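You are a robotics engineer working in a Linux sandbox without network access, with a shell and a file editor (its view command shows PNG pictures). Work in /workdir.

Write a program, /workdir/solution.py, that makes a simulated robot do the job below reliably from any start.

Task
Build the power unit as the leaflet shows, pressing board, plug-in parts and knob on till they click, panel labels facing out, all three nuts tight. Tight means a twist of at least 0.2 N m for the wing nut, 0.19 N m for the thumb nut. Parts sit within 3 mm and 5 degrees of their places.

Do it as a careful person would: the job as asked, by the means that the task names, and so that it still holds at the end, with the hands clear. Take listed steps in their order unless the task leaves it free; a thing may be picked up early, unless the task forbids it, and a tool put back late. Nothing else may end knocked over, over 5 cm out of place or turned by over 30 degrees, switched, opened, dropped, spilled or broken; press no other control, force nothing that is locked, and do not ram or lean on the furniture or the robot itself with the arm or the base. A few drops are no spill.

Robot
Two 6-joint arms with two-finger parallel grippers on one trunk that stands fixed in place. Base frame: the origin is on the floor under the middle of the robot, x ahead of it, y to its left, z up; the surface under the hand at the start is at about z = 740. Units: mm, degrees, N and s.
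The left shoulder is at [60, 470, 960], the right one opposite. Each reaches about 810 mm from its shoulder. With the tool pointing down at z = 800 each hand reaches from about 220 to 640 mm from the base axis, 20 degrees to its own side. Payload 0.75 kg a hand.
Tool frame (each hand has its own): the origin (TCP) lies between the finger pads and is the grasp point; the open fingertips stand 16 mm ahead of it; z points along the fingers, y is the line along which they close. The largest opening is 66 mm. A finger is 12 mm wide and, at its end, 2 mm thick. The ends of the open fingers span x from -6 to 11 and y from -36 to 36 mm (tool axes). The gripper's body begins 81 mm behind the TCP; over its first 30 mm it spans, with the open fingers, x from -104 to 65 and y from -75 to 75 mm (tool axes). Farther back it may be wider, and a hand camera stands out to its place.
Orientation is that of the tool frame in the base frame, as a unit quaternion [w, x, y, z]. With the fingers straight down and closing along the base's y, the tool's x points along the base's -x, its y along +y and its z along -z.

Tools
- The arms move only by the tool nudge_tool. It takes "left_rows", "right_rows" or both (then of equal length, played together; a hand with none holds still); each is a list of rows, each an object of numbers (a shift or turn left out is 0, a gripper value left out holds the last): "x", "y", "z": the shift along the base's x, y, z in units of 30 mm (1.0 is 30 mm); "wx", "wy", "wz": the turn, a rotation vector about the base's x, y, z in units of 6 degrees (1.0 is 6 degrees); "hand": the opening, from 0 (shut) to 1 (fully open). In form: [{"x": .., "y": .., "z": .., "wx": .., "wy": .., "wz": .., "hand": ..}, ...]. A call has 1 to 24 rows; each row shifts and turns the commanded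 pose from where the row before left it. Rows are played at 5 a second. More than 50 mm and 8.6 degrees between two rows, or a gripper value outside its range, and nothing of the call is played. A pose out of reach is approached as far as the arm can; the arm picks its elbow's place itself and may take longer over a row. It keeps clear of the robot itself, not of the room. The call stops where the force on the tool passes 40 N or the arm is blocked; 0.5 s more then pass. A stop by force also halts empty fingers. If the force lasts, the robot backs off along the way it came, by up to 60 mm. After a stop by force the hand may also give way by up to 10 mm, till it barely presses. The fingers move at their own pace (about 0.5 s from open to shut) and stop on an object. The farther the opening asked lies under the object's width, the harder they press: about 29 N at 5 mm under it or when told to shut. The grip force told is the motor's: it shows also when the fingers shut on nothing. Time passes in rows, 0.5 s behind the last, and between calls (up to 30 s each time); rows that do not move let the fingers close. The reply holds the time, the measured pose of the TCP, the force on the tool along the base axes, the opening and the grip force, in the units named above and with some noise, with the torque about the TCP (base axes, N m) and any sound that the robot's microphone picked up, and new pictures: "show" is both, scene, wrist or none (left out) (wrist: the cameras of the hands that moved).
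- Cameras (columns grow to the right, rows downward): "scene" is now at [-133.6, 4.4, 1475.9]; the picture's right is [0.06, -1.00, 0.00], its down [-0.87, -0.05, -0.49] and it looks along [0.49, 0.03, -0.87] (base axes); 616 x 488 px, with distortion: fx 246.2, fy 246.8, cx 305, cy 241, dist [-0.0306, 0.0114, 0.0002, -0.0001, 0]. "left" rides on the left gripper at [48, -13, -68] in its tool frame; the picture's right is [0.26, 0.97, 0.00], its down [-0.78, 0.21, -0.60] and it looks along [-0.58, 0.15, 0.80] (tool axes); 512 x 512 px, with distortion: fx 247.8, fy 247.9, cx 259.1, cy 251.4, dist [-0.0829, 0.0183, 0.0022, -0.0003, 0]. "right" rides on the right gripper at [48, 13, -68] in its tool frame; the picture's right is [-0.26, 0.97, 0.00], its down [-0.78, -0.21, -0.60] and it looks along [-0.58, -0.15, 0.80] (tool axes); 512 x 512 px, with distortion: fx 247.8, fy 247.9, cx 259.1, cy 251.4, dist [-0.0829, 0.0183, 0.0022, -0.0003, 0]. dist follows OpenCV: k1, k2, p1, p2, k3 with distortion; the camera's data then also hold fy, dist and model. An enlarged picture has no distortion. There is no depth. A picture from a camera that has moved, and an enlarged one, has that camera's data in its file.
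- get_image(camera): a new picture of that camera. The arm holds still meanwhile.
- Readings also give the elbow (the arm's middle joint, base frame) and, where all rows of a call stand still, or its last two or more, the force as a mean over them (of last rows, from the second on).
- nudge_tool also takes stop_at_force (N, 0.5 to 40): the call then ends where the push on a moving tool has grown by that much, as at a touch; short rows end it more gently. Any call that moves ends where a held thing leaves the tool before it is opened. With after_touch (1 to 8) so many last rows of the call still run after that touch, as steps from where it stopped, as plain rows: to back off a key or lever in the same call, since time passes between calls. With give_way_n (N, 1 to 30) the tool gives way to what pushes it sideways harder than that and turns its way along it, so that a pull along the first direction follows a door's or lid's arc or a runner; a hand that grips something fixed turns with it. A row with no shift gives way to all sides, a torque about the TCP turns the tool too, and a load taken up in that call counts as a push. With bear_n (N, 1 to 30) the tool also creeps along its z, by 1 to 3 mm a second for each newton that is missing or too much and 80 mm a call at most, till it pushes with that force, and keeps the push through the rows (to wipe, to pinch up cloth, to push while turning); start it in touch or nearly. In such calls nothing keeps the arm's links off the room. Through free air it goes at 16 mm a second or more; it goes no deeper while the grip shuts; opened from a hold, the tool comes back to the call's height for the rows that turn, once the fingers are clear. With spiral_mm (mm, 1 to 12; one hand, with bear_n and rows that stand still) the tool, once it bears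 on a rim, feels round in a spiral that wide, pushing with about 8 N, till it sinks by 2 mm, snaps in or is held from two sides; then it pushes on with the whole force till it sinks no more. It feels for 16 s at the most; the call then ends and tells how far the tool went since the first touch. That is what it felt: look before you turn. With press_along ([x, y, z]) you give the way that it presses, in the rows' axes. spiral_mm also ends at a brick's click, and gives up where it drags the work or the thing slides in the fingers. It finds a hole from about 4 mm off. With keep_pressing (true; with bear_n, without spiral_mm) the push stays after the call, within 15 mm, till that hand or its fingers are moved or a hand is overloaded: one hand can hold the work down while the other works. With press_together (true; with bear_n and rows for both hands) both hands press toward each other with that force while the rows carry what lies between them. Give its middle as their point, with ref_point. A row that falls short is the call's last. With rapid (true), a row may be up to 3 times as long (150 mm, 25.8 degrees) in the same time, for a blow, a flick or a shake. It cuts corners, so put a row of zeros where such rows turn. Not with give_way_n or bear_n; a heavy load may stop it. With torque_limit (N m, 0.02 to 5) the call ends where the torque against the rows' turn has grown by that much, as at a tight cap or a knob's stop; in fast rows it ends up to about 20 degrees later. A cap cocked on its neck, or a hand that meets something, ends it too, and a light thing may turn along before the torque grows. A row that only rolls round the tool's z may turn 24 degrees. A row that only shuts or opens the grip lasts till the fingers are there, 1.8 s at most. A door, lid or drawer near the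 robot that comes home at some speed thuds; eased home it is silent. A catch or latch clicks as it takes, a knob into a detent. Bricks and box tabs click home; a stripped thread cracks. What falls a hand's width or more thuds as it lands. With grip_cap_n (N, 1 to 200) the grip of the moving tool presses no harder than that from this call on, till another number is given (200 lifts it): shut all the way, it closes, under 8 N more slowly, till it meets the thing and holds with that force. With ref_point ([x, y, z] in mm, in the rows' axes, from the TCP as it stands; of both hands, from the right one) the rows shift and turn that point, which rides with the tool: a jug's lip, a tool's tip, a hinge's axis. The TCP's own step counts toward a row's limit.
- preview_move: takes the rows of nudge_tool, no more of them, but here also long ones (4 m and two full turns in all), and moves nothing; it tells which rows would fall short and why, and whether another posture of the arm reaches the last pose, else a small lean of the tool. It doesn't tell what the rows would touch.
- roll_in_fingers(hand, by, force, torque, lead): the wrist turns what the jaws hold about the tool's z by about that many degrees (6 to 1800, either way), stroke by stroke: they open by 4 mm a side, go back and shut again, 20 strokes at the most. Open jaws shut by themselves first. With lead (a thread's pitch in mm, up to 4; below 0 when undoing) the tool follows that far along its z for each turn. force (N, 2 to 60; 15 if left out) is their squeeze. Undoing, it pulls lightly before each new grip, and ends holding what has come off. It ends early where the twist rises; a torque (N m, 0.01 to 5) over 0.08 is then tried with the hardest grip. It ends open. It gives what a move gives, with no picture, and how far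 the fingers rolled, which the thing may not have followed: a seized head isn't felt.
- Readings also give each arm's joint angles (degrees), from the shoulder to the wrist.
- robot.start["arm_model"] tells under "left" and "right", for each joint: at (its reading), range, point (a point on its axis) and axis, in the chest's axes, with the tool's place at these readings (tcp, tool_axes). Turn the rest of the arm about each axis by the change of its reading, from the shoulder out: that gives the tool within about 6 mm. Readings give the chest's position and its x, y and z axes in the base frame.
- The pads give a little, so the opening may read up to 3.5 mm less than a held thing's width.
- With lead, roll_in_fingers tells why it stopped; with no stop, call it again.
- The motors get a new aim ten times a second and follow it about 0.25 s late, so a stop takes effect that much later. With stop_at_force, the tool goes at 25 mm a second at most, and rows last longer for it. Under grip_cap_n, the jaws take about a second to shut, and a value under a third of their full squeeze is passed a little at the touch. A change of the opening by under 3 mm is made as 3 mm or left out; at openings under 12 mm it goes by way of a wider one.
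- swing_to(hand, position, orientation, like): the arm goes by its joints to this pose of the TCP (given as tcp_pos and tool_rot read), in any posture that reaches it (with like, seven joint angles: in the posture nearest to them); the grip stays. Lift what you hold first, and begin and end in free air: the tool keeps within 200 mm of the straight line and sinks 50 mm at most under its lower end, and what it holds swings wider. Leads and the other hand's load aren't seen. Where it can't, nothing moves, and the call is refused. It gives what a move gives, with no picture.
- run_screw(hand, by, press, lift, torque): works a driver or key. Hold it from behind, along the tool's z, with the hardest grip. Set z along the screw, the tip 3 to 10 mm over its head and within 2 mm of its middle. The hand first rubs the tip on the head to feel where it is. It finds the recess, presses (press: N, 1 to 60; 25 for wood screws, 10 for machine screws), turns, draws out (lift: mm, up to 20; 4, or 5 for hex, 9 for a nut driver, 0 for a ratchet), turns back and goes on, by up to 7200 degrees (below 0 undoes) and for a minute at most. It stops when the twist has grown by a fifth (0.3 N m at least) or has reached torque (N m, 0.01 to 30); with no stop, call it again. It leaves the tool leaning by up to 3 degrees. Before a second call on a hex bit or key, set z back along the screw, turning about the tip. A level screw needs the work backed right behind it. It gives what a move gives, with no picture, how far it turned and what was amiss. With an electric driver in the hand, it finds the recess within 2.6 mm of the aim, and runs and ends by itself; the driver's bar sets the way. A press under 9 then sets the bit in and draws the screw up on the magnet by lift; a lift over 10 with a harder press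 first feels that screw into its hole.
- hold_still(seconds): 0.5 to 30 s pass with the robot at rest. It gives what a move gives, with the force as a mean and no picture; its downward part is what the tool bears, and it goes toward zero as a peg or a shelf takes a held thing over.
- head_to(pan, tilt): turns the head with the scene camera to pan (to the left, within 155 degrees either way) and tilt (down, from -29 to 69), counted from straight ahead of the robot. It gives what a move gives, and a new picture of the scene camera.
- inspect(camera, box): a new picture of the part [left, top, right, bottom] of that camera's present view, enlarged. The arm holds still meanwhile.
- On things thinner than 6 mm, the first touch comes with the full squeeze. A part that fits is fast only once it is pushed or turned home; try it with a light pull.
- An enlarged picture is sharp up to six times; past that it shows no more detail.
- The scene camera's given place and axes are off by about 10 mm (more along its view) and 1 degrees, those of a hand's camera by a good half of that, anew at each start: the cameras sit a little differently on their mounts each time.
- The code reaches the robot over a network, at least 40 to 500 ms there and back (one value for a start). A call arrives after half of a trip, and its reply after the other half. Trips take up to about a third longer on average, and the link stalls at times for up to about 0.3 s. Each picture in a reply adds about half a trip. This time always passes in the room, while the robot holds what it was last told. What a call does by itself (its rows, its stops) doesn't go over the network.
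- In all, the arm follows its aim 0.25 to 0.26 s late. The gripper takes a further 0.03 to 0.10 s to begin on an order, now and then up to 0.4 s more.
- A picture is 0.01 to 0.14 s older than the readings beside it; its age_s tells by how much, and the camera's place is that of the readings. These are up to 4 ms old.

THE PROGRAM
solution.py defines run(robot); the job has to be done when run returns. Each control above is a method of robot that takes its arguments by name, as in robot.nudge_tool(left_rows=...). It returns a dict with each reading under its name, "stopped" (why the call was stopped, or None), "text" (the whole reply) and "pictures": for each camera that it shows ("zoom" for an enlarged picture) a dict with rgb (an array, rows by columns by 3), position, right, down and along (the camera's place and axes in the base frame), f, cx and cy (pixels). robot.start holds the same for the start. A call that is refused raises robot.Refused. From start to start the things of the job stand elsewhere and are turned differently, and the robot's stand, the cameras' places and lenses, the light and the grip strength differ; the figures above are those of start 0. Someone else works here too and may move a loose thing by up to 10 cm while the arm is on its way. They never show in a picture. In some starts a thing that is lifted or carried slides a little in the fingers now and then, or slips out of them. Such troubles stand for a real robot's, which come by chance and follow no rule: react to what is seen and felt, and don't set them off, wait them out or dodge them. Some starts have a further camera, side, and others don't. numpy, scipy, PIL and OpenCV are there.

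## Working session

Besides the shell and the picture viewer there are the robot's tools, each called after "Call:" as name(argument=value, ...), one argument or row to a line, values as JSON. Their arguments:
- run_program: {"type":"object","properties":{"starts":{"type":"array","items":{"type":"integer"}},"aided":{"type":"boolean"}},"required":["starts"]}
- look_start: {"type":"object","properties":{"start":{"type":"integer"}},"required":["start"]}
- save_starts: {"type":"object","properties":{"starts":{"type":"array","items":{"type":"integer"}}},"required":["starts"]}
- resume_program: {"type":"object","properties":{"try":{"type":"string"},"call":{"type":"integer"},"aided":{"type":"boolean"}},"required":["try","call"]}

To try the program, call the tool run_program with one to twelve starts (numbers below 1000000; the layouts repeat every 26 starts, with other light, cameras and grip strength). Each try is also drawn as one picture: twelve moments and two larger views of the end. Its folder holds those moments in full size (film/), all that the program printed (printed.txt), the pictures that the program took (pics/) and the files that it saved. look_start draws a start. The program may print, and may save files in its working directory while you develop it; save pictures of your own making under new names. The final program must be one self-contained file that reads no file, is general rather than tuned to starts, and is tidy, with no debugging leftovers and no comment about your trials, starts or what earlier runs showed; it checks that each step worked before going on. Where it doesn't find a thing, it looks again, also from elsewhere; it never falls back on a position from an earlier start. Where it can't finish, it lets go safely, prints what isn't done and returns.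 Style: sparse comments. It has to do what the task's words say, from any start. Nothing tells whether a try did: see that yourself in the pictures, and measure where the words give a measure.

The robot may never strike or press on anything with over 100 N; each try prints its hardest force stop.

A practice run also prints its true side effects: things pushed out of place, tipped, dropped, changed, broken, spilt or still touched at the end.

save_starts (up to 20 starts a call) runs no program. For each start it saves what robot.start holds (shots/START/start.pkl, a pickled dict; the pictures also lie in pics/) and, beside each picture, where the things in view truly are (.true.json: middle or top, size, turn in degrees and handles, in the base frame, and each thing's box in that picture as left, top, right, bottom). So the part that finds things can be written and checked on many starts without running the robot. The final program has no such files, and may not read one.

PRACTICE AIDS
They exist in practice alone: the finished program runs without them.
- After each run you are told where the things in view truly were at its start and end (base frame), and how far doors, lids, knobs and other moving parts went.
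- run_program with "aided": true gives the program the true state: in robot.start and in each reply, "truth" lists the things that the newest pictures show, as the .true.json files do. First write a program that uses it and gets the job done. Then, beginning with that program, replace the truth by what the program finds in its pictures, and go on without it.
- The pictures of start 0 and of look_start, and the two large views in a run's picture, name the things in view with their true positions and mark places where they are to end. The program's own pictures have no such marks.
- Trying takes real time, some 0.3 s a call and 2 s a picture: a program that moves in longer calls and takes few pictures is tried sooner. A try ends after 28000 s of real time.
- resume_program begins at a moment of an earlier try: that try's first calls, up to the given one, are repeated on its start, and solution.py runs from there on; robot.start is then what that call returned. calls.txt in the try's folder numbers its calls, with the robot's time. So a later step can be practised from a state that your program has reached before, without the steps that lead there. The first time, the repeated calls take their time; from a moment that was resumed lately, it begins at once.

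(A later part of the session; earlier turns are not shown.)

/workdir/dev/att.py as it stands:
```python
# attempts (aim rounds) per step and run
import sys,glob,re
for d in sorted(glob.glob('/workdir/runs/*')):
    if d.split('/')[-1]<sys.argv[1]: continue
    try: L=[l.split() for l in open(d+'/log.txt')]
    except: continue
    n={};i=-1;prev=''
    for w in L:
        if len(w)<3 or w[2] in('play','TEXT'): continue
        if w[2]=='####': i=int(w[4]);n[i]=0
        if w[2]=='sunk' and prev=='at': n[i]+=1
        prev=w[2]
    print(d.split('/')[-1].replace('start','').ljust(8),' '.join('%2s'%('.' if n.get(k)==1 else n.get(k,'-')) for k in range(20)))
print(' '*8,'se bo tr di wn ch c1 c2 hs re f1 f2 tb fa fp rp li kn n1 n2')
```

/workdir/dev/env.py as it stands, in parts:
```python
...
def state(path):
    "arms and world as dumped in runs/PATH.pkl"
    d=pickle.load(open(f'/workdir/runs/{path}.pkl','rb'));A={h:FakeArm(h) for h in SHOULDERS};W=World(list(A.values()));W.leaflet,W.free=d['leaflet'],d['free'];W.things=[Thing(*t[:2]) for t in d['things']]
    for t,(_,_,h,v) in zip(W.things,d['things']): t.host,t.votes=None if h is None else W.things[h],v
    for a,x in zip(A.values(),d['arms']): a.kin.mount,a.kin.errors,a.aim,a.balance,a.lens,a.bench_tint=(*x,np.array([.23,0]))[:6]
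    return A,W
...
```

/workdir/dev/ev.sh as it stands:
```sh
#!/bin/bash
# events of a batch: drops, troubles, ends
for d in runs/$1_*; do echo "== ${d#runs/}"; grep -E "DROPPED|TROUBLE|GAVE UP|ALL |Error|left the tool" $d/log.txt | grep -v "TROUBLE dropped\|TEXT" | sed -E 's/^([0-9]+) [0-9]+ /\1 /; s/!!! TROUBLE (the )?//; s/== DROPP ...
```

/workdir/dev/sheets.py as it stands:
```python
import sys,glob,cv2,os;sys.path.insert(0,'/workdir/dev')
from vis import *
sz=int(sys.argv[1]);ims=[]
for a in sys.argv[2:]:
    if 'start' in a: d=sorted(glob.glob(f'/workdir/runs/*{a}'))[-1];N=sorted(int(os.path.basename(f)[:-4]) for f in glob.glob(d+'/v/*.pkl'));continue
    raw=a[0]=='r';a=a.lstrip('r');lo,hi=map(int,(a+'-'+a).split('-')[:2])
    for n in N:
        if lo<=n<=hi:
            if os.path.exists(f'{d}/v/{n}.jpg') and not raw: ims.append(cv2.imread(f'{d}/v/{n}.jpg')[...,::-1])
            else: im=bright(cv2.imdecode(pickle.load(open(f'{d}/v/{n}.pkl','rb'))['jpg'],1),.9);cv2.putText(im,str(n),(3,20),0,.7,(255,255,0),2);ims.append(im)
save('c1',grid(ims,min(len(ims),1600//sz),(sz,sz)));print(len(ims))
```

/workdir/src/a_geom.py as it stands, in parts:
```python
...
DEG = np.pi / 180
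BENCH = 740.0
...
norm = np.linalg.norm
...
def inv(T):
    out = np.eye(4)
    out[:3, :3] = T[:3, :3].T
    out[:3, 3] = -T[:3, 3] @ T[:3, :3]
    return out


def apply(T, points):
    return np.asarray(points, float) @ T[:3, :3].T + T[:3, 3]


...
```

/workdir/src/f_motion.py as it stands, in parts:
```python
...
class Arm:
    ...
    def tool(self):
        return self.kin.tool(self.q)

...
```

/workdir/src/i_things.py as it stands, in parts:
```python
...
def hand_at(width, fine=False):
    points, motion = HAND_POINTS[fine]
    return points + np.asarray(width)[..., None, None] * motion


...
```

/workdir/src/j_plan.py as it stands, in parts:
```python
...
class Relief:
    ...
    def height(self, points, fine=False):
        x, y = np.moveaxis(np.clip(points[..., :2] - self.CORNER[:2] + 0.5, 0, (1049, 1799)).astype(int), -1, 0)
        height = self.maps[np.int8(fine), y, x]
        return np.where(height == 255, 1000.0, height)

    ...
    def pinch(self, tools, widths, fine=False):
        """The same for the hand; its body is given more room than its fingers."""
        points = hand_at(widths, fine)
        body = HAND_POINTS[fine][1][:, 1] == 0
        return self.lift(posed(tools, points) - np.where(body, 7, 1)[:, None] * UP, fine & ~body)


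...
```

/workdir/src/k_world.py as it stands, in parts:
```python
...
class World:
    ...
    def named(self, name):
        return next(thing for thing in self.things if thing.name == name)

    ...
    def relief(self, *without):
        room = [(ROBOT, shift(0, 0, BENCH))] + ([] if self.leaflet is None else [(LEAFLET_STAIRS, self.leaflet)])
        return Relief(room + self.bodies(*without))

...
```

Call:
run_program(
  starts=[312,330,336,337,339,341,343,347,351,355,358,359],
)

```text
start 312: the program ran to its end; ended at 2535 s after 1701 calls; force stops 0; side effects: none; picture: runs/050_start312/film.png
truly, at the start (base frame, mm): unit chassis middle [486.0, 263.0, 781.0], turned -96.0 degrees; white transformer seat middle [269.0, 414.0, 747.0], turned -168.0 degrees; ring transformer middle [315.0, 256.0, 755.0], turned -89.0 degrees; clamp disc middle [353.0, -60.0, 744.0], turned 168.0 degrees; case fan middle [296.0, -135.0, 765.0], turned -46.0 degrees; white front panel middle [490.0, 555.0, 775.0], turned -90.0 degrees; black rear panel middle [530.0, 555.0, 775.0], turned -90.0 degrees; unit lid middle [346.0, 636.0, 753.0], turned -79.0 degrees; main board middle [530.0, 7.0, 752.0], turned -87.0 degrees; blue capacitor middle [426.0, 49.0, 752.0], turned 85.0 degrees; blue capacitor middle [465.0, -240.0, 752.0], turned 132.0 degrees; yellow choke middle [353.0, -271.0, 751.0], turned 86.0 degrees; red relay middle [572.0, -174.0, 751.0], turned 159.0 degrees; black heat sink middle [398.0, -164.0, 756.0], turned 60.0 degrees; white fuse middle [276.0, 25.0, 755.0], turned -90.0 degrees; white fuse middle [312.0, 25.0, 755.0], turned -90.0 degrees
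truly, at the end (base frame, mm): unit chassis middle [485.0, 264.0, 781.0], turned -96.0 degrees; white front panel middle [425.0, 270.0, 777.0], turned -96.0 degrees; unit lid middle [500.0, 261.0, 821.0], turned -96.0 degrees; thumb nut middle [486.0, 137.0, 817.0], turned 12.0 degrees; thumb nut middle [513.0, 388.0, 817.0], turned 41.0 degrees; orange knob middle [445.0, 197.0, 822.0], turned 66.0 degrees; green terminal plug middle [394.0, 204.0, 758.0], turned -96.0 degrees

start 330: the program ran to its end; ended at 3087 s after 1802 calls; force stops 0; side effects: none; picture: runs/050_start330/film.png
truly, at the start (base frame, mm): unit chassis middle [485.0, 267.0, 781.0], turned -83.0 degrees; white transformer seat middle [249.0, 358.0, 747.0], turned 154.0 degrees; ring transformer middle [286.0, 263.0, 755.0], turned -88.0 degrees; clamp disc middle [205.0, -28.0, 744.0], turned 129.0 degrees; case fan middle [617.0, -126.0, 765.0], turned 140.0 degrees; white front panel middle [490.0, 555.0, 775.0], turned -90.0 degrees; black rear panel middle [530.0, 555.0, 775.0], turned -90.0 degrees; unit lid middle [332.0, 626.0, 753.0], turned 112.0 degrees; main board middle [491.0, 15.0, 752.0], turned -84.0 degrees; blue capacitor middle [303.0, 119.0, 752.0], turned -13.0 degrees; blue capacitor middle [371.0, 19.0, 752.0], turned -64.0 degrees; yellow choke middle [543.0, -244.0, 751.0], turned -172.0 degrees; red relay middle [304.0, -66.0, 751.0], turned -142.0 degrees; black heat sink middle [600.0, 26.0, 756.0], turned -86.0 degrees; white fuse middle [276.0, 25.0, 755.0], turned -90.0 degrees; white fuse middle [312.0, 25.0, 755.0], turned -90.0 degrees
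truly, at the end (base frame, mm): unit chassis middle [482.0, 268.0, 781.0], turned -83.0 degrees; white front panel middle [422.0, 261.0, 777.0], turned -83.0 degrees; unit lid middle [496.0, 270.0, 821.0], turned -83.0 degrees; thumb nut middle [481.0, 395.0, 817.0], turned 67.0 degrees; thumb nut middle [511.0, 144.0, 817.0], turned -113.0 degrees; orange knob middle [457.0, 195.0, 822.0], turned -101.0 degrees; green terminal plug middle [407.0, 188.0, 758.0], turned -83.0 degrees

start 336: the program ran to its end; ended at 2512 s after 1969 calls; force stops 0; side effects: none; picture: runs/050_start336/film.png
truly, at the start (base frame, mm): unit chassis middle [481.0, 72.0, 781.0], turned 8.0 degrees; white transformer seat middle [386.0, 234.0, 747.0], turned -90.0 degrees; ring transformer middle [276.0, 81.0, 755.0], turned -19.0 degrees; clamp disc middle [474.0, 233.0, 744.0], turned -111.0 degrees; case fan middle [406.0, -214.0, 765.0], turned 96.0 degrees; white front panel middle [490.0, 405.0, 775.0], turned -90.0 degrees; black rear panel middle [530.0, 405.0, 775.0], turned -90.0 degrees; unit lid middle [323.0, 425.0, 753.0], turned -79.0 degrees; main board middle [515.0, -133.0, 752.0], turned -92.0 degrees; blue capacitor middle [538.0, -389.0, 752.0], turned -106.0 degrees; blue capacitor middle [283.0, -368.0, 752.0], turned 91.0 degrees; yellow choke middle [443.0, -398.0, 751.0], turned 74.0 degrees; red relay middle [365.0, -280.0, 751.0], turned 96.0 degrees; black heat sink middle [577.0, -269.0, 756.0], turned -39.0 degrees; white fuse middle [276.0, -125.0, 755.0], turned -90.0 degrees; white fuse middle [312.0, -125.0, 755.0], turned -90.0 degrees
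truly, at the end (base frame, mm): unit chassis middle [382.0, 95.0, 781.0], turned 3.0 degrees; white transformer seat middle [299.0, 139.0, 753.0], turned -83.0 degrees; ring transformer middle [300.0, 138.0, 764.0], turned 27.0 degrees; clamp disc middle [299.0, 139.0, 783.0], turned -68.0 degrees; case fan middle [303.0, 65.0, 771.0], turned 3.0 degrees; white front panel middle [385.0, 34.0, 777.0], turned 3.0 degrees; black rear panel middle [379.0, 184.0, 777.0], turned 3.0 degrees; unit lid middle [380.0, 110.0, 821.0], turned 3.0 degrees; main board middle [421.0, 111.0, 764.0], turned 3.0 degrees; blue capacitor middle [369.0, 148.0, 776.0], turned 5.0 degrees; blue capacitor middle [371.0, 110.0, 776.0], turned 4.0 degrees; yellow choke middle [376.0, 70.0, 765.0], turned 4.0 degrees; red relay middle [418.0, 69.0, 770.0], turned 4.0 degrees; black heat sink middle [453.0, 153.0, 770.0], turned -177.0 degrees; white fuse middle [466.0, 74.0, 766.0], turned -177.0 degrees; white fuse middle [464.0, 106.0, 766.0], turned -177.0 degrees

start 337: the program ran to its end; ended at 2688 s after 1957 calls; force stops 0; side effects: none; picture: runs/050_start337/film.png
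truly, at the start (base frame, mm): unit chassis middle [520.0, 168.0, 781.0], turned -178.0 degrees; white transformer seat middle [332.0, 250.0, 747.0], turned -91.0 degrees; ring transformer middle [347.0, 336.0, 755.0], turned 7.0 degrees; clamp disc middle [291.0, 174.0, 744.0], turned 110.0 degrees; case fan middle [468.0, 8.0, 765.0], turned -16.0 degrees; white front panel middle [540.0, 455.0, 775.0], turned -90.0 degrees; black rear panel middle [580.0, 455.0, 775.0], turned -90.0 degrees; unit lid middle [380.0, 540.0, 753.0], turned 114.0 degrees; main board middle [593.0, -90.0, 752.0], turned -97.0 degrees; blue capacitor middle [256.0, -40.0, 752.0], turned 171.0 degrees; blue capacitor middle [458.0, -124.0, 761.0], turned -65.0 degrees; yellow choke middle [472.0, -300.0, 751.0], turned -26.0 degrees; red relay middle [364.0, -195.0, 751.0], turned -177.0 degrees; black heat sink middle [430.0, -222.0, 756.0], turned 130.0 degrees; white fuse middle [326.0, -75.0, 755.0], turned -90.0 degrees; white fuse middle [362.0, -75.0, 755.0], turned -90.0 degrees
truly, at the end (base frame, mm): unit chassis middle [448.0, 210.0, 781.0], turned -150.0 degrees; white transformer seat middle [542.0, 209.0, 753.0], turned -135.0 degrees; ring transformer middle [544.0, 209.0, 764.0], turned 152.0 degrees; clamp disc middle [542.0, 209.0, 783.0], turned -134.0 degrees; case fan middle [504.0, 273.0, 771.0], turned -150.0 degrees; white front panel middle [417.0, 263.0, 777.0], turned -150.0 degrees; black rear panel middle [493.0, 133.0, 777.0], turned -150.0 degrees; unit lid middle [455.0, 197.0, 821.0], turned -150.0 degrees; main board middle [421.0, 178.0, 764.0], turned -149.0 degrees; blue capacitor middle [465.0, 202.0, 776.0], turned -149.0 degrees; blue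 capacitor middle [484.0, 169.0, 776.0], turned -149.0 degrees; yellow choke middle [443.0, 235.0, 765.0], turned -149.0 degrees; red relay middle [405.0, 217.0, 770.0], turned -149.0 degrees; black heat sink middle [412.0, 126.0, 770.0], turned -149.0 degrees; white fuse middle [363.0, 190.0, 766.0], turned -149.0 degrees; white fuse middle [379.0, 163.0, 766.0], turned -149.0 degrees

start 339: the program ran to its end; ended at 1570 s after 1234 calls; force stops 19, the hardest at 50 N; side effects: wj terminal is still touched; wj case is still touched; picture: runs/050_start339/film.png
truly, at the start (base frame, mm): unit chassis middle [435.0, 113.0, 781.0], turned -93.0 degrees; white transformer seat middle [272.0, 227.0, 747.0], turned 21.0 degrees; ring transformer middle [590.0, 285.0, 755.0], turned 113.0 degrees; clamp disc middle [261.0, -9.0, 744.0], turned 97.0 degrees; case fan middle [512.0, -414.0, 765.0], turned -19.0 degrees; white front panel middle [490.0, 405.0, 775.0], turned -90.0 degrees; black rear panel middle [530.0, 405.0, 775.0], turned -90.0 degrees; unit lid middle [333.0, 426.0, 753.0], turned -91.0 degrees; main board middle [528.0, -149.0, 752.0], turned 31.0 degrees; blue capacitor middle [590.0, 140.0, 752.0], turned 117.0 degrees; blue capacitor middle [257.0, 132.0, 752.0], turned 141.0 degrees; yellow choke middle [239.0, -233.0, 751.0], turned -81.0 degrees; red relay middle [336.0, -290.0, 751.0], turned -131.0 degrees; black heat sink middle [271.0, -359.0, 756.0], turned -137.0 degrees; white fuse middle [276.0, -125.0, 755.0], turned -90.0 degrees; white fuse middle [312.0, -125.0, 755.0], turned -90.0 degrees
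truly, at the end (base frame, mm): unit chassis middle [401.0, 110.0, 781.0], turned -108.0 degrees; white transformer seat middle [471.0, 171.0, 753.0], turned -11.0 degrees; ring transformer middle [470.0, 170.0, 764.0], turned 49.0 degrees; clamp disc middle [471.0, 171.0, 783.0], turned 60.0 degrees; case fan middle [512.0, -414.0, 765.0], turned -19.0 degrees; white front panel middle [490.0, 405.0, 775.0], turned -90.0 degrees; black rear panel middle [530.0, 405.0, 775.0], turned -90.0 degrees; unit lid middle [333.0, 426.0, 753.0], turned -91.0 degrees; main board middle [402.0, 67.0, 764.0], turned -107.0 degrees; blue capacitor middle [419.0, 114.0, 776.0], turned -107.0 degrees; blue capacitor middle [455.0, 103.0, 776.0], turned -107.0 degrees; yellow choke middle [380.0, 124.0, 765.0], turned -107.0 degrees; red relay middle [364.0, 85.0, 770.0], turned -107.0 degrees; black heat sink middle [431.0, 23.0, 770.0], turned -107.0 degrees; white fuse middle [382.0, 28.0, 766.0], turned -107.0 degrees; thumb nut middle [698.0, -283.0, 747.0], turned 1.0 degrees
Stopped, because the left arm fell short (stopped in row 4 (left hand): the force on the tool passed its limit at 46 N (the readings are from after the stop); the commanded pose is now the measured one). Not done: terminal block, fan, front panel, rear panel, lid, knob, thumb nut, thumb nut
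The hands are not parked, because the left arm fell short (stopped in row 4 (left hand): the force on the tool passed its limit at 42 N (the readings are from after the stop); the commanded pose is now the measured one).

start 341: the program ran to its end; ended at 2678 s after 1848 calls; force stops 0; side effects: none; picture: runs/050_start341/film.png
truly, at the start (base frame, mm): unit chassis middle [448.0, 90.0, 781.0], turned -91.0 degrees; white transformer seat middle [299.0, 203.0, 747.0], turned -74.0 degrees; ring transformer middle [263.0, 105.0, 755.0], turned 6.0 degrees; clamp disc middle [288.0, 17.0, 744.0], turned 101.0 degrees; case fan middle [635.0, -119.0, 765.0], turned 110.0 degrees; white front panel middle [490.0, 405.0, 775.0], turned -90.0 degrees; black rear panel middle [530.0, 405.0, 775.0], turned -90.0 degrees; unit lid middle [346.0, 428.0, 753.0], turned 74.0 degrees; main board middle [515.0, -145.0, 752.0], turned -90.0 degrees; blue capacitor middle [412.0, -129.0, 752.0], turned 130.0 degrees; blue capacitor middle [653.0, -293.0, 752.0], turned -66.0 degrees; yellow choke middle [358.0, -324.0, 751.0], turned -69.0 degrees; red relay middle [498.0, -388.0, 751.0], turned -78.0 degrees; black heat sink middle [502.0, -320.0, 756.0], turned -93.0 degrees; white fuse middle [276.0, -125.0, 755.0], turned -90.0 degrees; white fuse middle [312.0, -125.0, 755.0], turned -90.0 degrees
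truly, at the end (base frame, mm): unit chassis middle [360.0, 122.0, 781.0], turned -94.0 degrees; ring transformer middle [414.0, 198.0, 764.0], turned -37.0 degrees; white front panel middle [300.0, 126.0, 777.0], turned -94.0 degrees; black rear panel middle [450.0, 116.0, 777.0], turned -94.0 degrees; unit lid middle [375.0, 121.0, 821.0], turned -93.0 degrees; main board middle [372.0, 81.0, 764.0], turned -93.0 degrees; thumb nut middle [367.0, -5.0, 817.0], turned -8.0 degrees; thumb nut middle [382.0, 246.0, 817.0], turned -168.0 degrees; orange knob middle [323.0, 54.0, 822.0], turned 72.0 degrees; green terminal plug middle [272.0, 57.0, 758.0], turned -93.0 degrees

start 343: the program ran to its end; ended at 3379 s after 2153 calls; force stops 0; side effects: none; picture: runs/050_start343/film.png
truly, at the start (base frame, mm): unit chassis middle [592.0, 146.0, 781.0], turned 99.0 degrees; white transformer seat middle [365.0, 280.0, 747.0], turned -98.0 degrees; ring transformer middle [417.0, 108.0, 755.0], turned -58.0 degrees; clamp disc middle [508.0, -133.0, 744.0], turned 85.0 degrees; case fan middle [383.0, -162.0, 765.0], turned -42.0 degrees; white front panel middle [590.0, 455.0, 775.0], turned -90.0 degrees; black rear panel middle [630.0, 455.0, 775.0], turned -90.0 degrees; unit lid middle [440.0, 475.0, 753.0], turned 88.0 degrees; main board middle [631.0, -112.0, 752.0], turned -83.0 degrees; blue capacitor middle [390.0, -280.0, 752.0], turned 151.0 degrees; blue capacitor middle [437.0, -334.0, 752.0], turned -165.0 degrees; yellow choke middle [473.0, -41.0, 751.0], turned -140.0 degrees; red relay middle [362.0, 28.0, 751.0], turned -75.0 degrees; black heat sink middle [691.0, -235.0, 756.0], turned -164.0 degrees; white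 fuse middle [376.0, -75.0, 755.0], turned -90.0 degrees; white fuse middle [412.0, -75.0, 755.0], turned -90.0 degrees
truly, at the end (base frame, mm): unit chassis middle [444.0, 225.0, 781.0], turned 106.0 degrees; black rear panel middle [358.0, 200.0, 777.0], turned 106.0 degrees; unit lid middle [429.0, 220.0, 821.0], turned 106.0 degrees; thumb nut middle [396.0, 343.0, 817.0], turned 126.0 degrees; thumb nut middle [464.0, 100.0, 817.0], turned -146.0 degrees; orange knob middle [456.0, 300.0, 822.0], turned 119.0 degrees

start 347: the program ran to its end; ended at 2496 s after 1904 calls; force stops 0; side effects: none; picture: runs/050_start347/film.png
truly, at the start (base frame, mm): unit chassis middle [496.0, 50.0, 781.0], turned -90.0 degrees; white transformer seat middle [318.0, 218.0, 747.0], turned 15.0 degrees; ring transformer middle [335.0, 76.0, 755.0], turned -90.0 degrees; clamp disc middle [354.0, 1.0, 744.0], turned -142.0 degrees; case fan middle [591.0, -356.0, 765.0], turned 67.0 degrees; white front panel middle [540.0, 355.0, 775.0], turned -90.0 degrees; black rear panel middle [580.0, 355.0, 775.0], turned -90.0 degrees; unit lid middle [377.0, 469.0, 753.0], turned 99.0 degrees; main board middle [587.0, -203.0, 752.0], turned -92.0 degrees; blue capacitor middle [501.0, -333.0, 752.0], turned 150.0 degrees; blue capacitor middle [463.0, -403.0, 752.0], turned -163.0 degrees; yellow choke middle [655.0, -58.0, 751.0], turned -50.0 degrees; red relay middle [291.0, -238.0, 751.0], turned -99.0 degrees; black heat sink middle [750.0, -315.0, 756.0], turned 137.0 degrees; white fuse middle [326.0, -175.0, 755.0], turned -90.0 degrees; white fuse middle [362.0, -175.0, 755.0], turned -90.0 degrees
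truly, at the end (base frame, mm): unit chassis middle [407.0, 176.0, 781.0], turned -76.0 degrees; white front panel middle [348.0, 162.0, 777.0], turned -76.0 degrees; unit lid middle [421.0, 178.0, 821.0], turned -76.0 degrees; thumb nut middle [391.0, 302.0, 817.0], turned -117.0 degrees; thumb nut middle [451.0, 57.0, 817.0], turned 17.0 degrees; orange knob middle [392.0, 99.0, 822.0], turned 179.0 degrees; green terminal plug middle [342.0, 88.0, 758.0], turned -76.0 degrees

start 351: the program ran to its end; ended at 2898 s after 2184 calls; force stops 0; side effects: none; picture: runs/050_start351/film.png
truly, at the start (base frame, mm): unit chassis middle [562.0, 141.0, 781.0], turned -96.0 degrees; white transformer seat middle [369.0, 273.0, 747.0], turned -96.0 degrees; ring transformer middle [381.0, 171.0, 755.0], turned -111.0 degrees; clamp disc middle [395.0, 65.0, 744.0], turned -84.0 degrees; case fan middle [451.0, -237.0, 765.0], turned 143.0 degrees; white front panel middle [590.0, 455.0, 775.0], turned -90.0 degrees; black rear panel middle [630.0, 455.0, 775.0], turned -90.0 degrees; unit lid middle [446.0, 471.0, 753.0], turned -77.0 degrees; main board middle [640.0, -93.0, 752.0], turned -92.0 degrees; blue capacitor middle [524.0, -197.0, 752.0], turned 62.0 degrees; blue capacitor middle [483.0, -330.0, 752.0], turned 10.0 degrees; yellow choke middle [382.0, -178.0, 751.0], turned 122.0 degrees; red relay middle [357.0, -299.0, 751.0], turned 42.0 degrees; black heat sink middle [679.0, -244.0, 756.0], turned -149.0 degrees; white fuse middle [376.0, -75.0, 755.0], turned -90.0 degrees; white fuse middle [412.0, -75.0, 755.0], turned -90.0 degrees
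truly, at the end (base frame, mm): unit chassis middle [407.0, 183.0, 781.0], turned -84.0 degrees; black rear panel middle [496.0, 191.0, 777.0], turned -84.0 degrees; unit lid middle [421.0, 185.0, 821.0], turned -84.0 degrees; thumb nut middle [434.0, 59.0, 817.0], turned 20.0 degrees; orange knob middle [381.0, 110.0, 822.0], turned 96.0 degrees

start 355: the program ran to its end; ended at 2703 s after 2003 calls; force stops 0; side effects: none; picture: runs/050_start355/film.png
truly, at the start (base frame, mm): unit chassis middle [483.0, 121.0, 781.0], turned -91.0 degrees; white transformer seat middle [318.0, 250.0, 747.0], turned -90.0 degrees; ring transformer middle [446.0, -118.0, 755.0], turned 24.0 degrees; clamp disc middle [297.0, 13.0, 744.0], turned 175.0 degrees; case fan middle [498.0, -370.0, 765.0], turned -140.0 degrees; white front panel middle [540.0, 405.0, 775.0], turned -90.0 degrees; black rear panel middle [580.0, 405.0, 775.0], turned -90.0 degrees; unit lid middle [413.0, 511.0, 753.0], turned -89.0 degrees; main board middle [582.0, -124.0, 752.0], turned -106.0 degrees; blue capacitor middle [641.0, 27.0, 752.0], turned -98.0 degrees; blue capacitor middle [370.0, -435.0, 752.0], turned -67.0 degrees; yellow choke middle [410.0, -316.0, 751.0], turned -124.0 degrees; red relay middle [284.0, -180.0, 751.0], turned 85.0 degrees; black heat sink middle [361.0, -241.0, 756.0], turned -152.0 degrees; white fuse middle [326.0, -125.0, 755.0], turned -90.0 degrees; white fuse middle [362.0, -125.0, 755.0], turned -90.0 degrees
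truly, at the end (base frame, mm): unit chassis middle [386.0, 167.0, 781.0], turned -81.0 degrees; white front panel middle [327.0, 157.0, 777.0], turned -81.0 degrees; unit lid middle [401.0, 170.0, 821.0], turned -81.0 degrees; thumb nut middle [381.0, 294.0, 817.0], turned -32.0 degrees; thumb nut middle [419.0, 45.0, 817.0], turned 26.0 degrees; orange knob middle [364.0, 93.0, 822.0], turned 37.0 degrees; green terminal plug middle [314.0, 85.0, 758.0], turned -81.0 degrees

start 358: the program ran to its end; ended at 2337 s after 1897 calls; force stops 0; side effects: none; picture: runs/050_start358/film.png
truly, at the start (base frame, mm): unit chassis middle [502.0, 48.0, 781.0], turned -75.0 degrees; white transformer seat middle [314.0, 243.0, 747.0], turned 58.0 degrees; ring transformer middle [305.0, 50.0, 755.0], turned -101.0 degrees; clamp disc middle [245.0, -65.0, 744.0], turned 123.0 degrees; case fan middle [300.0, -333.0, 765.0], turned -174.0 degrees; white front panel middle [490.0, 355.0, 775.0], turned -90.0 degrees; black rear panel middle [530.0, 355.0, 775.0], turned -90.0 degrees; unit lid middle [345.0, 461.0, 753.0], turned 85.0 degrees; main board middle [562.0, -198.0, 752.0], turned -88.0 degrees; blue capacitor middle [424.0, -246.0, 752.0], turned -2.0 degrees; blue capacitor middle [396.0, -315.0, 752.0], turned 135.0 degrees; yellow choke middle [580.0, -433.0, 751.0], turned 78.0 degrees; red relay middle [694.0, -323.0, 751.0], turned 175.0 degrees; black heat sink middle [366.0, -159.0, 756.0], turned 98.0 degrees; white fuse middle [276.0, -175.0, 755.0], turned -90.0 degrees; white fuse middle [312.0, -175.0, 755.0], turned -90.0 degrees
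truly, at the end (base frame, mm): unit chassis middle [347.0, 34.0, 781.0], turned -62.0 degrees; white front panel middle [293.0, 6.0, 777.0], turned -62.0 degrees; unit lid middle [361.0, 40.0, 821.0], turned -62.0 degrees; thumb nut middle [300.0, 152.0, 817.0], turned 33.0 degrees; thumb nut middle [419.0, -71.0, 817.0], turned 48.0 degrees; orange knob middle [351.0, -45.0, 822.0], turned 87.0 degrees; green terminal plug middle [306.0, -67.0, 758.0], turned -62.0 degrees

start 359: the program ran to its end; ended at 3254 s after 1945 calls; force stops 0; side effects: none; picture: runs/050_start359/film.png
truly, at the start (base frame, mm): unit chassis middle [476.0, 252.0, 781.0], turned -91.0 degrees; white transformer seat middle [314.0, 355.0, 747.0], turned -93.0 degrees; ring transformer middle [312.0, 274.0, 755.0], turned -154.0 degrees; clamp disc middle [316.0, 174.0, 744.0], turned -50.0 degrees; case fan middle [498.0, -160.0, 765.0], turned 28.0 degrees; white front panel middle [540.0, 555.0, 775.0], turned -90.0 degrees; black rear panel middle [580.0, 555.0, 775.0], turned -90.0 degrees; unit lid middle [361.0, 569.0, 753.0], turned -95.0 degrees; main board middle [633.0, -66.0, 752.0], turned -165.0 degrees; blue capacitor middle [414.0, 68.0, 752.0], turned -44.0 degrees; blue capacitor middle [634.0, 93.0, 752.0], turned -111.0 degrees; yellow choke middle [286.0, -219.0, 751.0], turned 157.0 degrees; red relay middle [432.0, 1.0, 751.0], turned -148.0 degrees; black heat sink middle [341.0, -82.0, 756.0], turned 45.0 degrees; white fuse middle [326.0, 25.0, 755.0], turned -90.0 degrees; white fuse middle [362.0, 25.0, 755.0], turned -90.0 degrees
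truly, at the end (base frame, mm): unit chassis middle [437.0, 268.0, 781.0], turned -74.0 degrees; ring transformer middle [460.0, 359.0, 764.0], turned -176.0 degrees; white front panel middle [379.0, 252.0, 777.0], turned -74.0 degrees; unit lid middle [450.0, 272.0, 821.0], turned -74.0 degrees; main board middle [461.0, 234.0, 764.0], turned -74.0 degrees; thumb nut middle [415.0, 393.0, 817.0], turned 167.0 degrees; thumb nut middle [485.0, 151.0, 817.0], turned -58.0 degrees; orange knob middle [424.0, 192.0, 822.0], turned 105.0 degrees; green terminal plug middle [375.0, 178.0, 758.0], turned -74.0 degrees
```

```bash
cd /workdir; dev/ev.sh 050 | cut -c1-420; python3 dev/att.py 050 | cut -c1-150; cut -d' ' -f1,3- runs/050_start339/log.txt | grep -v " play " | awk '$1>1060 && $1<1185' | cut -c1-110 | tail -60
```

```text
== 050_start312
58 seat is not where it was;1701 ALL OVER;
== 050_start330
1182 lid is not where it was;1802 ALL OVER;
== 050_start336
665 left arm fell short (out of reach);1183 rear panel does not sit right;1227 rear panel does not sit right;1969 ALL OVER;
== 050_start337
927 something is in the way of the relay;1957 ALL OVER;
== 050_start339
900 relay lies differently;1101 a poor grip on the terminal block;1117 left the force on the tool passed its limit at 49 N (the readings;1123 left the force on the tool passed its limit at 46 N (the readings;1130 left the force on the tool passed its limit at 48 N (the readings;1137 left the force on the tool passed its limit at 44 N (the readings;1143 left the force on the tool passed its limit at 50 N (the readings
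== 050_start341
951 fingers do not get down round the terminal block;1848 ALL OVER;
== 050_start343
167 board is not where it was;1397 rear panel has turned in the fingers;2153 ALL OVER;
== 050_start347
1904 ALL OVER;
== 050_start351
139 a poor grip on the board;881 left the held thing left the tool;1862 left the held thing left the tool;1889 left the held thing left the tool;2184 ALL OVER;
== 050_start355
111 right the held thing left the tool;705 a poor grip on the capacitor;831 capacitor is not where it was;2003 ALL OVER;
== 050_start358
1897 ALL OVER;
== 050_start359
1945 ALL OVER;
050_312   .  .  .  .  .  .  .  .  .  .  .  .  .  .  .  .  .  .  .  .
050_330   .  .  .  .  .  .  .  .  .  .  .  .  .  2  .  .  .  .  .  .
050_336   .  .  .  .  .  .  .  .  .  .  .  .  .  .  .  3  .  .  6  3
050_337   2  .  .  .  .  .  .  .  .  .  2  3  .  .  .  .  .  .  .  .
050_339   2  .  .  .  .  4  2  .  2  4  .  .  0  -  -  -  -  -  -  -
050_341   .  .  .  .  .  .  .  .  .  .  .  .  .  .  .  .  .  .  .  2
050_343   .  .  .  .  .  .  .  .  .  .  .  .  .  .  .  2  .  .  .  .
050_347   .  .  .  .  .  .  .  .  .  .  .  2  .  .  .  .  .  .  2  .
050_351   .  .  .  .  .  .  .  .  .  6  .  .  2  .  .  .  .  .  .  .
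050_355   .  .  .  .  .  .  .  .  .  .  4  2  .  .  .  .  .  .  .  .
050_358   .  .  .  .  .  .  .  .  .  .  .  .  .  .  .  .  .  .  3  .
050_359   .  .  .  .  2  .  .  .  .  .  .  .  .  .  .  .  .  .  2  .
         se bo tr di wn ch c1 c2 hs re f1 f2 tb fa fp rp li kn n1 n2
1110 grip 40.30 32.70
1112 anchor [0.1 -2.9 2.1 6.7 4.1 6.8]
1112 held 0.66 471 [0.1 -2.9 2.1 6.7 4.1 6.8] 40.30
1112 put 1.96 False [288.0 176.0 740.0]
1114 held 0.49 472 [-0.0 -0.0 -0.0 -0.0 -0.0 0.0] 40.30
1117   TEXT stopped in row 1 (left hand): the force on the tool passed its limit at 49 N (the readings are fro
1117 !!! TROUBLE the left arm fell short (stopped in row 1 (left hand): the force on the tool passed its limit
1118 == aside terminal block
1118 put 1.75 False [288.0 176.0 740.0]
1121 held 0.49 472 [-0.0 -0.0 -0.0 0.0 0.0 -0.0] 40.30
1123   TEXT stopped in row 4 (left hand): the force on the tool passed its limit at 46 N (the readings are fro
1123 !!! TROUBLE the left arm fell short (stopped in row 4 (left hand): the force on the tool passed its limit
1124 == aside terminal block
1124 put 1.75 False [288.0 176.0 740.0]
1127 held 0.48 472 [-0.0 -0.0 -0.0 0.0 0.0 -0.0] 40.30
1130   TEXT stopped in row 1 (left hand): the force on the tool passed its limit at 48 N (the readings are fro
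1130 !!! TROUBLE the left arm fell short (stopped in row 1 (left hand): the force on the tool passed its limit
1131 == aside terminal block
1131 put 1.75 False [288.0 176.0 740.0]
1134 held 0.48 472 [-0.0 -0.0 -0.0 0.0 0.0 -0.0] 40.30
1137   TEXT stopped in row 1 (left hand): the force on the tool passed its limit at 44 N (the readings are fro
1137 !!! TROUBLE the left arm fell short (stopped in row 1 (left hand): the force on the tool passed its limit
1138 == aside terminal block
1138 put 1.75 False [288.0 176.0 740.0]
1141 held 0.48 472 [-0.0 -0.0 -0.0 0.0 0.0 -0.0] 40.30
1143   TEXT stopped in row 4 (left hand): the force on the tool passed its limit at 50 N (the readings are fro
1143 !!! TROUBLE the left arm fell short (stopped in row 4 (left hand): the force on the tool passed its limit
1144 == aside terminal block
1144 put 1.75 False [288.0 176.0 740.0]
1147 held 0.47 472 [-0.0 -0.0 -0.0 0.0 0.0 -0.0] 40.30
1150   TEXT stopped in row 1 (left hand): the force on the tool passed its limit at 45 N (the readings are fro
1150 !!! TROUBLE the left arm fell short (stopped in row 1 (left hand): the force on the tool passed its limit
1151 == aside terminal block
1151 put 1.75 False [288.0 176.0 740.0]
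1154 held 0.47 472 [-0.0 -0.0 -0.0 0.0 0.0 -0.0] 40.30
1156   TEXT stopped in row 4 (left hand): the force on the tool passed its limit at 42 N (the readings are fro
1156 !!! TROUBLE the left arm fell short (stopped in row 4 (left hand): the force on the tool passed its limit
1157 == aside terminal block
1157 put 1.75 False [288.0 176.0 740.0]
1160 held 0.50 472 [-0.0 -0.1 -0.1 0.1 -0.1 -0.3] 40.30
1162   TEXT stopped in row 4 (left hand): the force on the tool passed its limit at 45 N (the readings are fro
1162 !!! TROUBLE the left arm fell short (stopped in row 4 (left hand): the force on the tool passed its limit
1164 == aside terminal block
1164 put 1.75 False [288.0 176.0 740.0]
1166 held 0.49 473 [-0.0 -0.0 -0.0 0.0 0.0 -0.0] 40.30
1168   TEXT stopped in row 4 (left hand): the force on the tool passed its limit at 46 N (the readings are fro
1168 !!! TROUBLE the left arm fell short (stopped in row 4 (left hand): the force on the tool passed its limit
1169 == aside terminal block
1169 put 1.75 False [288.0 176.0 740.0]
1171 held 0.50 473 [-0.0 -0.0 -0.0 0.0 0.0 -0.0] 40.30
1174   TEXT stopped in row 1 (left hand): the force on the tool passed its limit at 48 N (the readings are fro
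1174 !!! TROUBLE the left arm fell short (stopped in row 1 (left hand): the force on the tool passed its limit
1175 == aside terminal block
1175 put 1.75 False [288.0 176.0 740.0]
1178 held 0.48 473 [-0.0 -0.0 -0.0 0.0 0.0 -0.0] 40.30
1180   TEXT stopped in row 4 (left hand): the force on the tool passed its limit at 46 N (the readings are fro
1180 !!! TROUBLE the left arm fell short (stopped in row 4 (left hand): the force on the tool passed its limit
1181 == aside terminal block
1181 put 1.75 False [288.0 176.0 740.0]
1184 held 0.47 473 [-0.0 -0.0 -0.0 0.0 0.0 -0.0] 40.30
```

```bash
cd /workdir && cut -d' ' -f1,3- runs/050_start339/log.txt | grep -v " play " | awk '$1>1080 && $1<1111' | cut -c1-110; awk '$1>=1111 && $1<=1119' runs/050_start339/trace.txt | cut -c1-150; ls runs/050_start339/film | tail -4; python3 dev/sheets.py 400 050_start339 1095-1114; sed -n 1,62p src/j_plan.py
```

```text
1082 sunk [0.5 0.5 5.4 -0.1 -0.1 0.2]
1083 push 8 [0.3 0.3 4.6 -0.1 0.1 0.1] [-1.3 -0.9 4.5]
1084 held 0.68 223 [-0.0 0.0 0.0 0.0 -0.0 0.0] 12.80
1085   TEXT heard: snap
1085 push 14 [-0.1 -0.3 0.4 -0.2 0.4 0.1] [1.2 1.2 2.9]
1089 unit 0.62 366 [-0.3 -0.1 -0.4 -0.2 0.1 0.0]
1090 sight fuse 0.89 0.88 442 [0.1 0.0 -0.4 -0.0 -0.3 -0.1]
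1090 check [0.3 -0.1 0.1 0.0 0.0 -0.1] heard: snap
1090 #### STATE 12 terminal block
1093 sight terminal block 0.74 0.81 506 [-2.2 -23.9 0.1 -0.0 0.3 -179.9]
1093 evidence [105.0 0.6] [5.0 -38.3]
1093 votes [147.7 0.0]
1093 == pick terminal block 4.79 left 40 49.93
1095 sight terminal block 0.79 0.52 526 [-0.5 -0.2 0.5 0.2 -0.1 -0.1]
1099 at [0.9 -0.6 1.0 -0.4 -0.3 -0.2]
1100 grip 44.70 32.90
1101 !!! TROUBLE a poor grip on the terminal block
1103 == pick terminal block 4.78 left 40 49.71
1105 sight terminal block 0.82 0.59 524 [1.5 0.6 0.1 0.0 -0.0 0.4]
1109 at [-1.2 1.4 -0.2 0.3 0.5 -0.0]
1110 grip 40.30 32.70
1111 l 3 [2.3 -1.2 38.3] [608.3 82.1 766.6] [-23.5 60.6 58.7 -63.6 40.4 86.3] [12.2 -5.6 -8.0] 40.3
1113 l 17 [-335.9 72.3 -14.8] [290.8 173.6 791.0] [-62.6 39.9 89.9 17.8 81.8 10.8] [-0.6 -0.8 3.1] 40.3
1115 l 3 [-3.2 2.8 -16.9] [289.0 176.1 776.8] [-62.8 41.2 90.9 18.2 79.7 9.7] [-0.9 0.9 13.0] 40.3
1116 l 4 [-1.3 0.3 -12.6] [289.3 175.5 775.1] [-62.8 41.1 91.2 18.2 79.0 9.4] [-10.4 18.7 33.5] 40.3
1117 l 1 [-0.0 0.0 -2.5] [289.8 175.7 775.6] [-62.7 41.0 91.2 18.2 79.0 9.8] [-1.2 2.5 5.5] 40.3
1118 l 2 [0.0 0.0 0.0] [289.8 175.7 775.6] [-62.7 41.0 91.2 18.2 79.0 9.8] [-1.5 1.9 5.6] 40.3
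1119 l 3 [1.3 -3.0 36.6] [289.1 176.2 803.9] [-62.8 37.7 91.1 18.0 82.6 10.8] [-0.1 0.2 -5.8] 40.3
08_946s.png
09_1110s.png
10_1368s.png
11_1570s.png
4


# ---------------------------------------------------------------- planning

ROBOT = Shape([block(0, 180, -700, 1000, 0, 100, "grey")])
LEAFLET_STAIRS = Shape([block(x, 220, -222, 222, 0, (x + 6) * np.tan(LEAFLET_LEAN), "white") for x in range(-4, 150, 6)])


def within_reach(cells, reach):
    return np.min([norm(cells - shoulder[:2], axis=-1) for shoulder in SHOULDERS.values()], 0) < reach


class Relief:
    """Heights over the bench in cells of 1 mm, widened by 10 mm and, for fine checks, by 2 mm."""

    CORNER = np.array([0, -750, BENCH])

    def __init__(self, bodies):
        self.maps = np.zeros((2, 1800, 1050), np.uint8)
        solids = [apply(T, np.vstack([s.bottom, s.top])) - self.CORNER for shape, T in bodies for s in shape.solids]
        for p in sorted(solids, key=lambda p: p[:, 2].max()):
            outline, height = cv2.convexHull(np.int32(p[:, :2] * 8)), int(np.clip(p[:, 2].max() + 0.8, 1, 255))
            for layer, margin in zip(self.maps, (10, 2)):
                cv2.fillConvexPoly(layer, outline, height, shift=3)
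                cv2.polylines(layer, [outline], True, height, 2 * margin, shift=3)

    def height(self, points, fine=False):
        x, y = np.moveaxis(np.clip(points[..., :2] - self.CORNER[:2] + 0.5, 0, (1049, 1799)).astype(int), -1, 0)
        height = self.maps[np.int8(fine), y, x]
        return np.where(height == 255, 1000.0, height)

    def lift(self, points, fine=False):
        """How far the points have to rise to be clear."""
        return (BENCH + self.height(points, fine) - points[..., 2]).max(-1)

    def pinch(self, tools, widths, fine=False):
        """The same for the hand; its body is given more room than its fingers."""
        points = hand_at(widths, fine)
        body = HAND_POINTS[fine][1][:, 1] == 0
        return self.lift(posed(tools, points) - np.where(body, 7, 1)[:, None] * UP, fine & ~body)


def grasp_costs(arms, relief, poses, grasps, widths, tight, askew=0.15):
    """The cost of holding a part at each pose, with each arm, by each grasp."""
    table = np.full((len(poses), len(arms), len(grasps)), np.inf, np.float32)
    up = poses[:, 2, :3] @ grasps[:, :3, :3]
    pairs = np.argwhere((abs(up[..., 1]) < askew) & (up[..., 2] < -np.cos(61 * DEG + askew / 2)))
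    for k in range(0, len(pairs), 1500):
        g, p = pairs[k:k + 1500].T
        tools = poses[p] @ grasps[g]
        cost = np.array([arm.kin.strain(tools) for arm in arms]).T
        near = np.isfinite(cost).any(1)
        g, p, tools, cost = g[near], p[near], tools[near], cost[near]
        extra = np.where(relief.pinch(tools, widths[g] + 6) > 0, np.inf, 0)
        if tight:
            i = np.flatnonzero(extra)
            for room, price in ((5, 0.3), (10, 0.1)):
                extra[i[relief.pinch(tools[i], widths[g[i]] + room, True) < 0]] = price
        tilt = np.arccos(np.clip(-tools[:, 2, 2], -1, 1))
        extra += 0.3 * tilt + 1.2 * tilt ** 2 + 15 * np.maximum(tilt - 53 * DEG, 0)
        table[p, :, g] = cost + (extra + 5 * tools[:, 2, 1] ** 2)[:, None]
    return table
```

View /workdir/pics/c1.png

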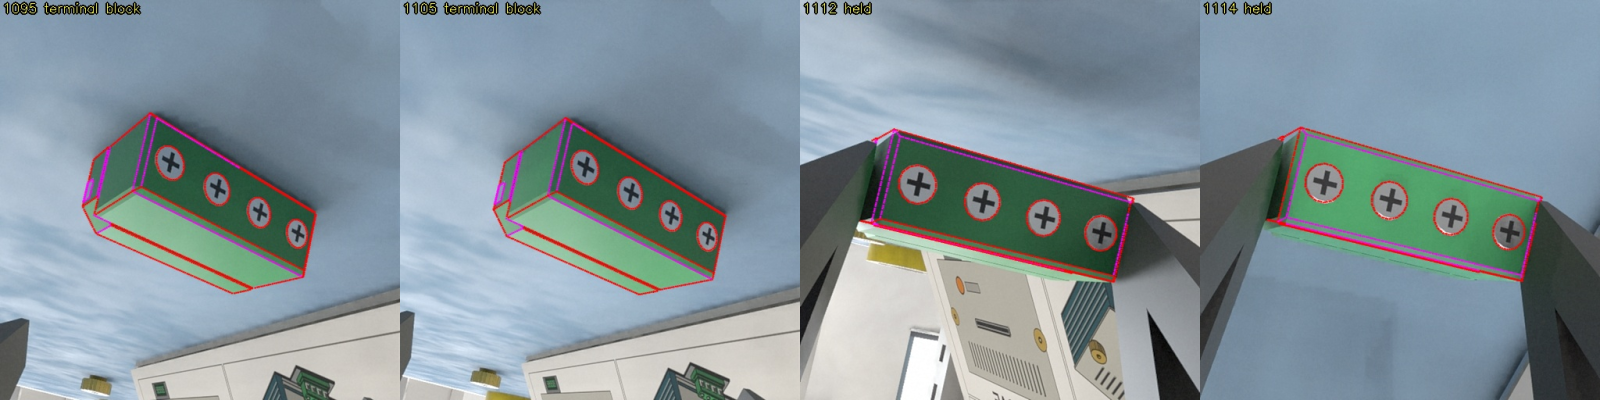

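View /workdir/runs/050_start339/film.png

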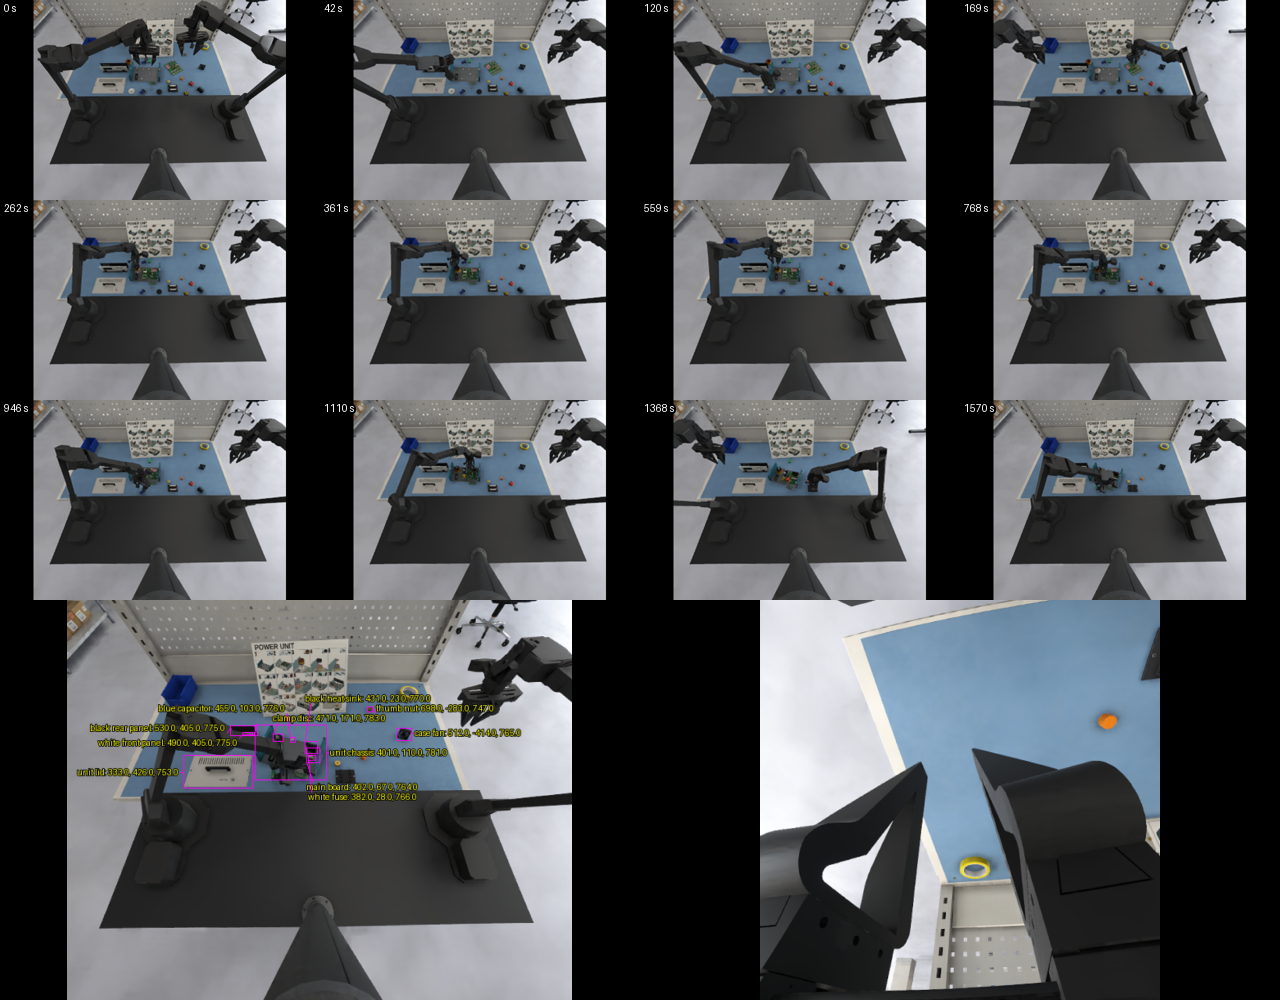

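```bash
cd /workdir && cat > /tmp/c.py <<'E'
exec(open('dev/env.py').read())
A,W=state('050_start339/state1090');a=A['left'];T=a.kin.tool(np.array([-62.8,41.1,91.2,18.2,79.0,9.4])*DEG);print(T)
ch=W.named('chassis')
for s in ch.shape.solids:
    p=apply(inv(T)@ch.pose,s.top)
    if s.top[:,2].max()>50 and norm(p,axis=1).min()<160: print(s.top.mean(0),'\n',p[:4].round().tolist())
R=W.relief(W.named('terminal block'));print(R.pinch(T,46.),R.pinch(T,46.,True))
P=hand_at(46);w=apply(T,P);d=BENCH+R.height(w)-w[:,2]
for i in np.argsort(-d)[:4]: print(P[i],w[i],d[i])
print('low body',[(P[i].round().tolist(),round(w[i,2])) for i in np.argsort(np.where(P[:,2]<-60,w[:,2],1e4))[:4]])
E
python3 /tmp/c.py; python3 - <<'E'
import cv2
im=cv2.imread('/workdir/runs/050_start339/film/11_1570s.png');print(im.shape)
h,w=im.shape[:2];c=im[int(.22*h):int(.55*h),int(.2*w):int(.62*w)];cv2.imwrite('/workdir/pics/c1.png',(255*(cv2.resize(c,None,fx=4,fy=4,interpolation=cv2.INTER_CUBIC)/255)**.6).astype('uint8'))
E
```

```text
[[ -0.12   0.98   0.13 287.84]
 [  0.81   0.02   0.58 164.41]
 [  0.57   0.17  -0.8  784.23]
 [  0.     0.     0.     1.  ]]
[126.    0.   67.9] 
 [[-112.0, 19.0, -103.0], [-121.0, 15.0, -110.0], [-175.0, 151.0, -120.0], [-166.0, 155.0, -113.0]]
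[128.5   0.   67.9] 
 [[-113.0, 9.0, -105.0], [-118.0, 7.0, -109.0], [-179.0, 159.0, -120.0], [-173.0, 161.0, -116.0]]
[122.5  -79.25  67.9 ] 
 [[-109.0, 11.0, -102.0], [-113.0, 9.0, -105.0], [-115.0, 14.0, -106.0], [-111.0, 16.0, -103.0]]
[-126.     0.    67.9] 
 [[13.0, 236.0, 25.0], [22.0, 240.0, 32.0], [76.0, 104.0, 41.0], [67.0, 100.0, 34.0]]
[-128.5    0.    67.9] 
 [[13.0, 246.0, 27.0], [19.0, 248.0, 31.0], [79.0, 96.0, 42.0], [74.0, 94.0, 38.0]]
[-122.5   -79.25   67.9 ] 
 [[68.0, 97.0, 35.0], [72.0, 99.0, 38.0], [74.0, 94.0, 38.0], [70.0, 92.0, 35.0]]
-19.874913485396405 -19.874913485396405
[ -1.3  -24.65  16.  ] [265.73 172.11 766.41] -26.41000654219488
[-112.   25. -135.] [308.71  -4.68 832.87] -26.874913485396405
[  8.7  -24.65  16.  ] [264.54 180.24 772.12] -32.12333375517835
[-1.3  24.65 16.  ] [314.29 173.26 774.88] -34.8759524784881
low body [([-110.0, -25.0, -88.0], 788), ([-110.0, 0.0, -88.0], 792), ([-110.0, 25.0, -88.0], 796), ([-87.0, -25.0, -88.0], 801)]
(400, 640, 3)
```

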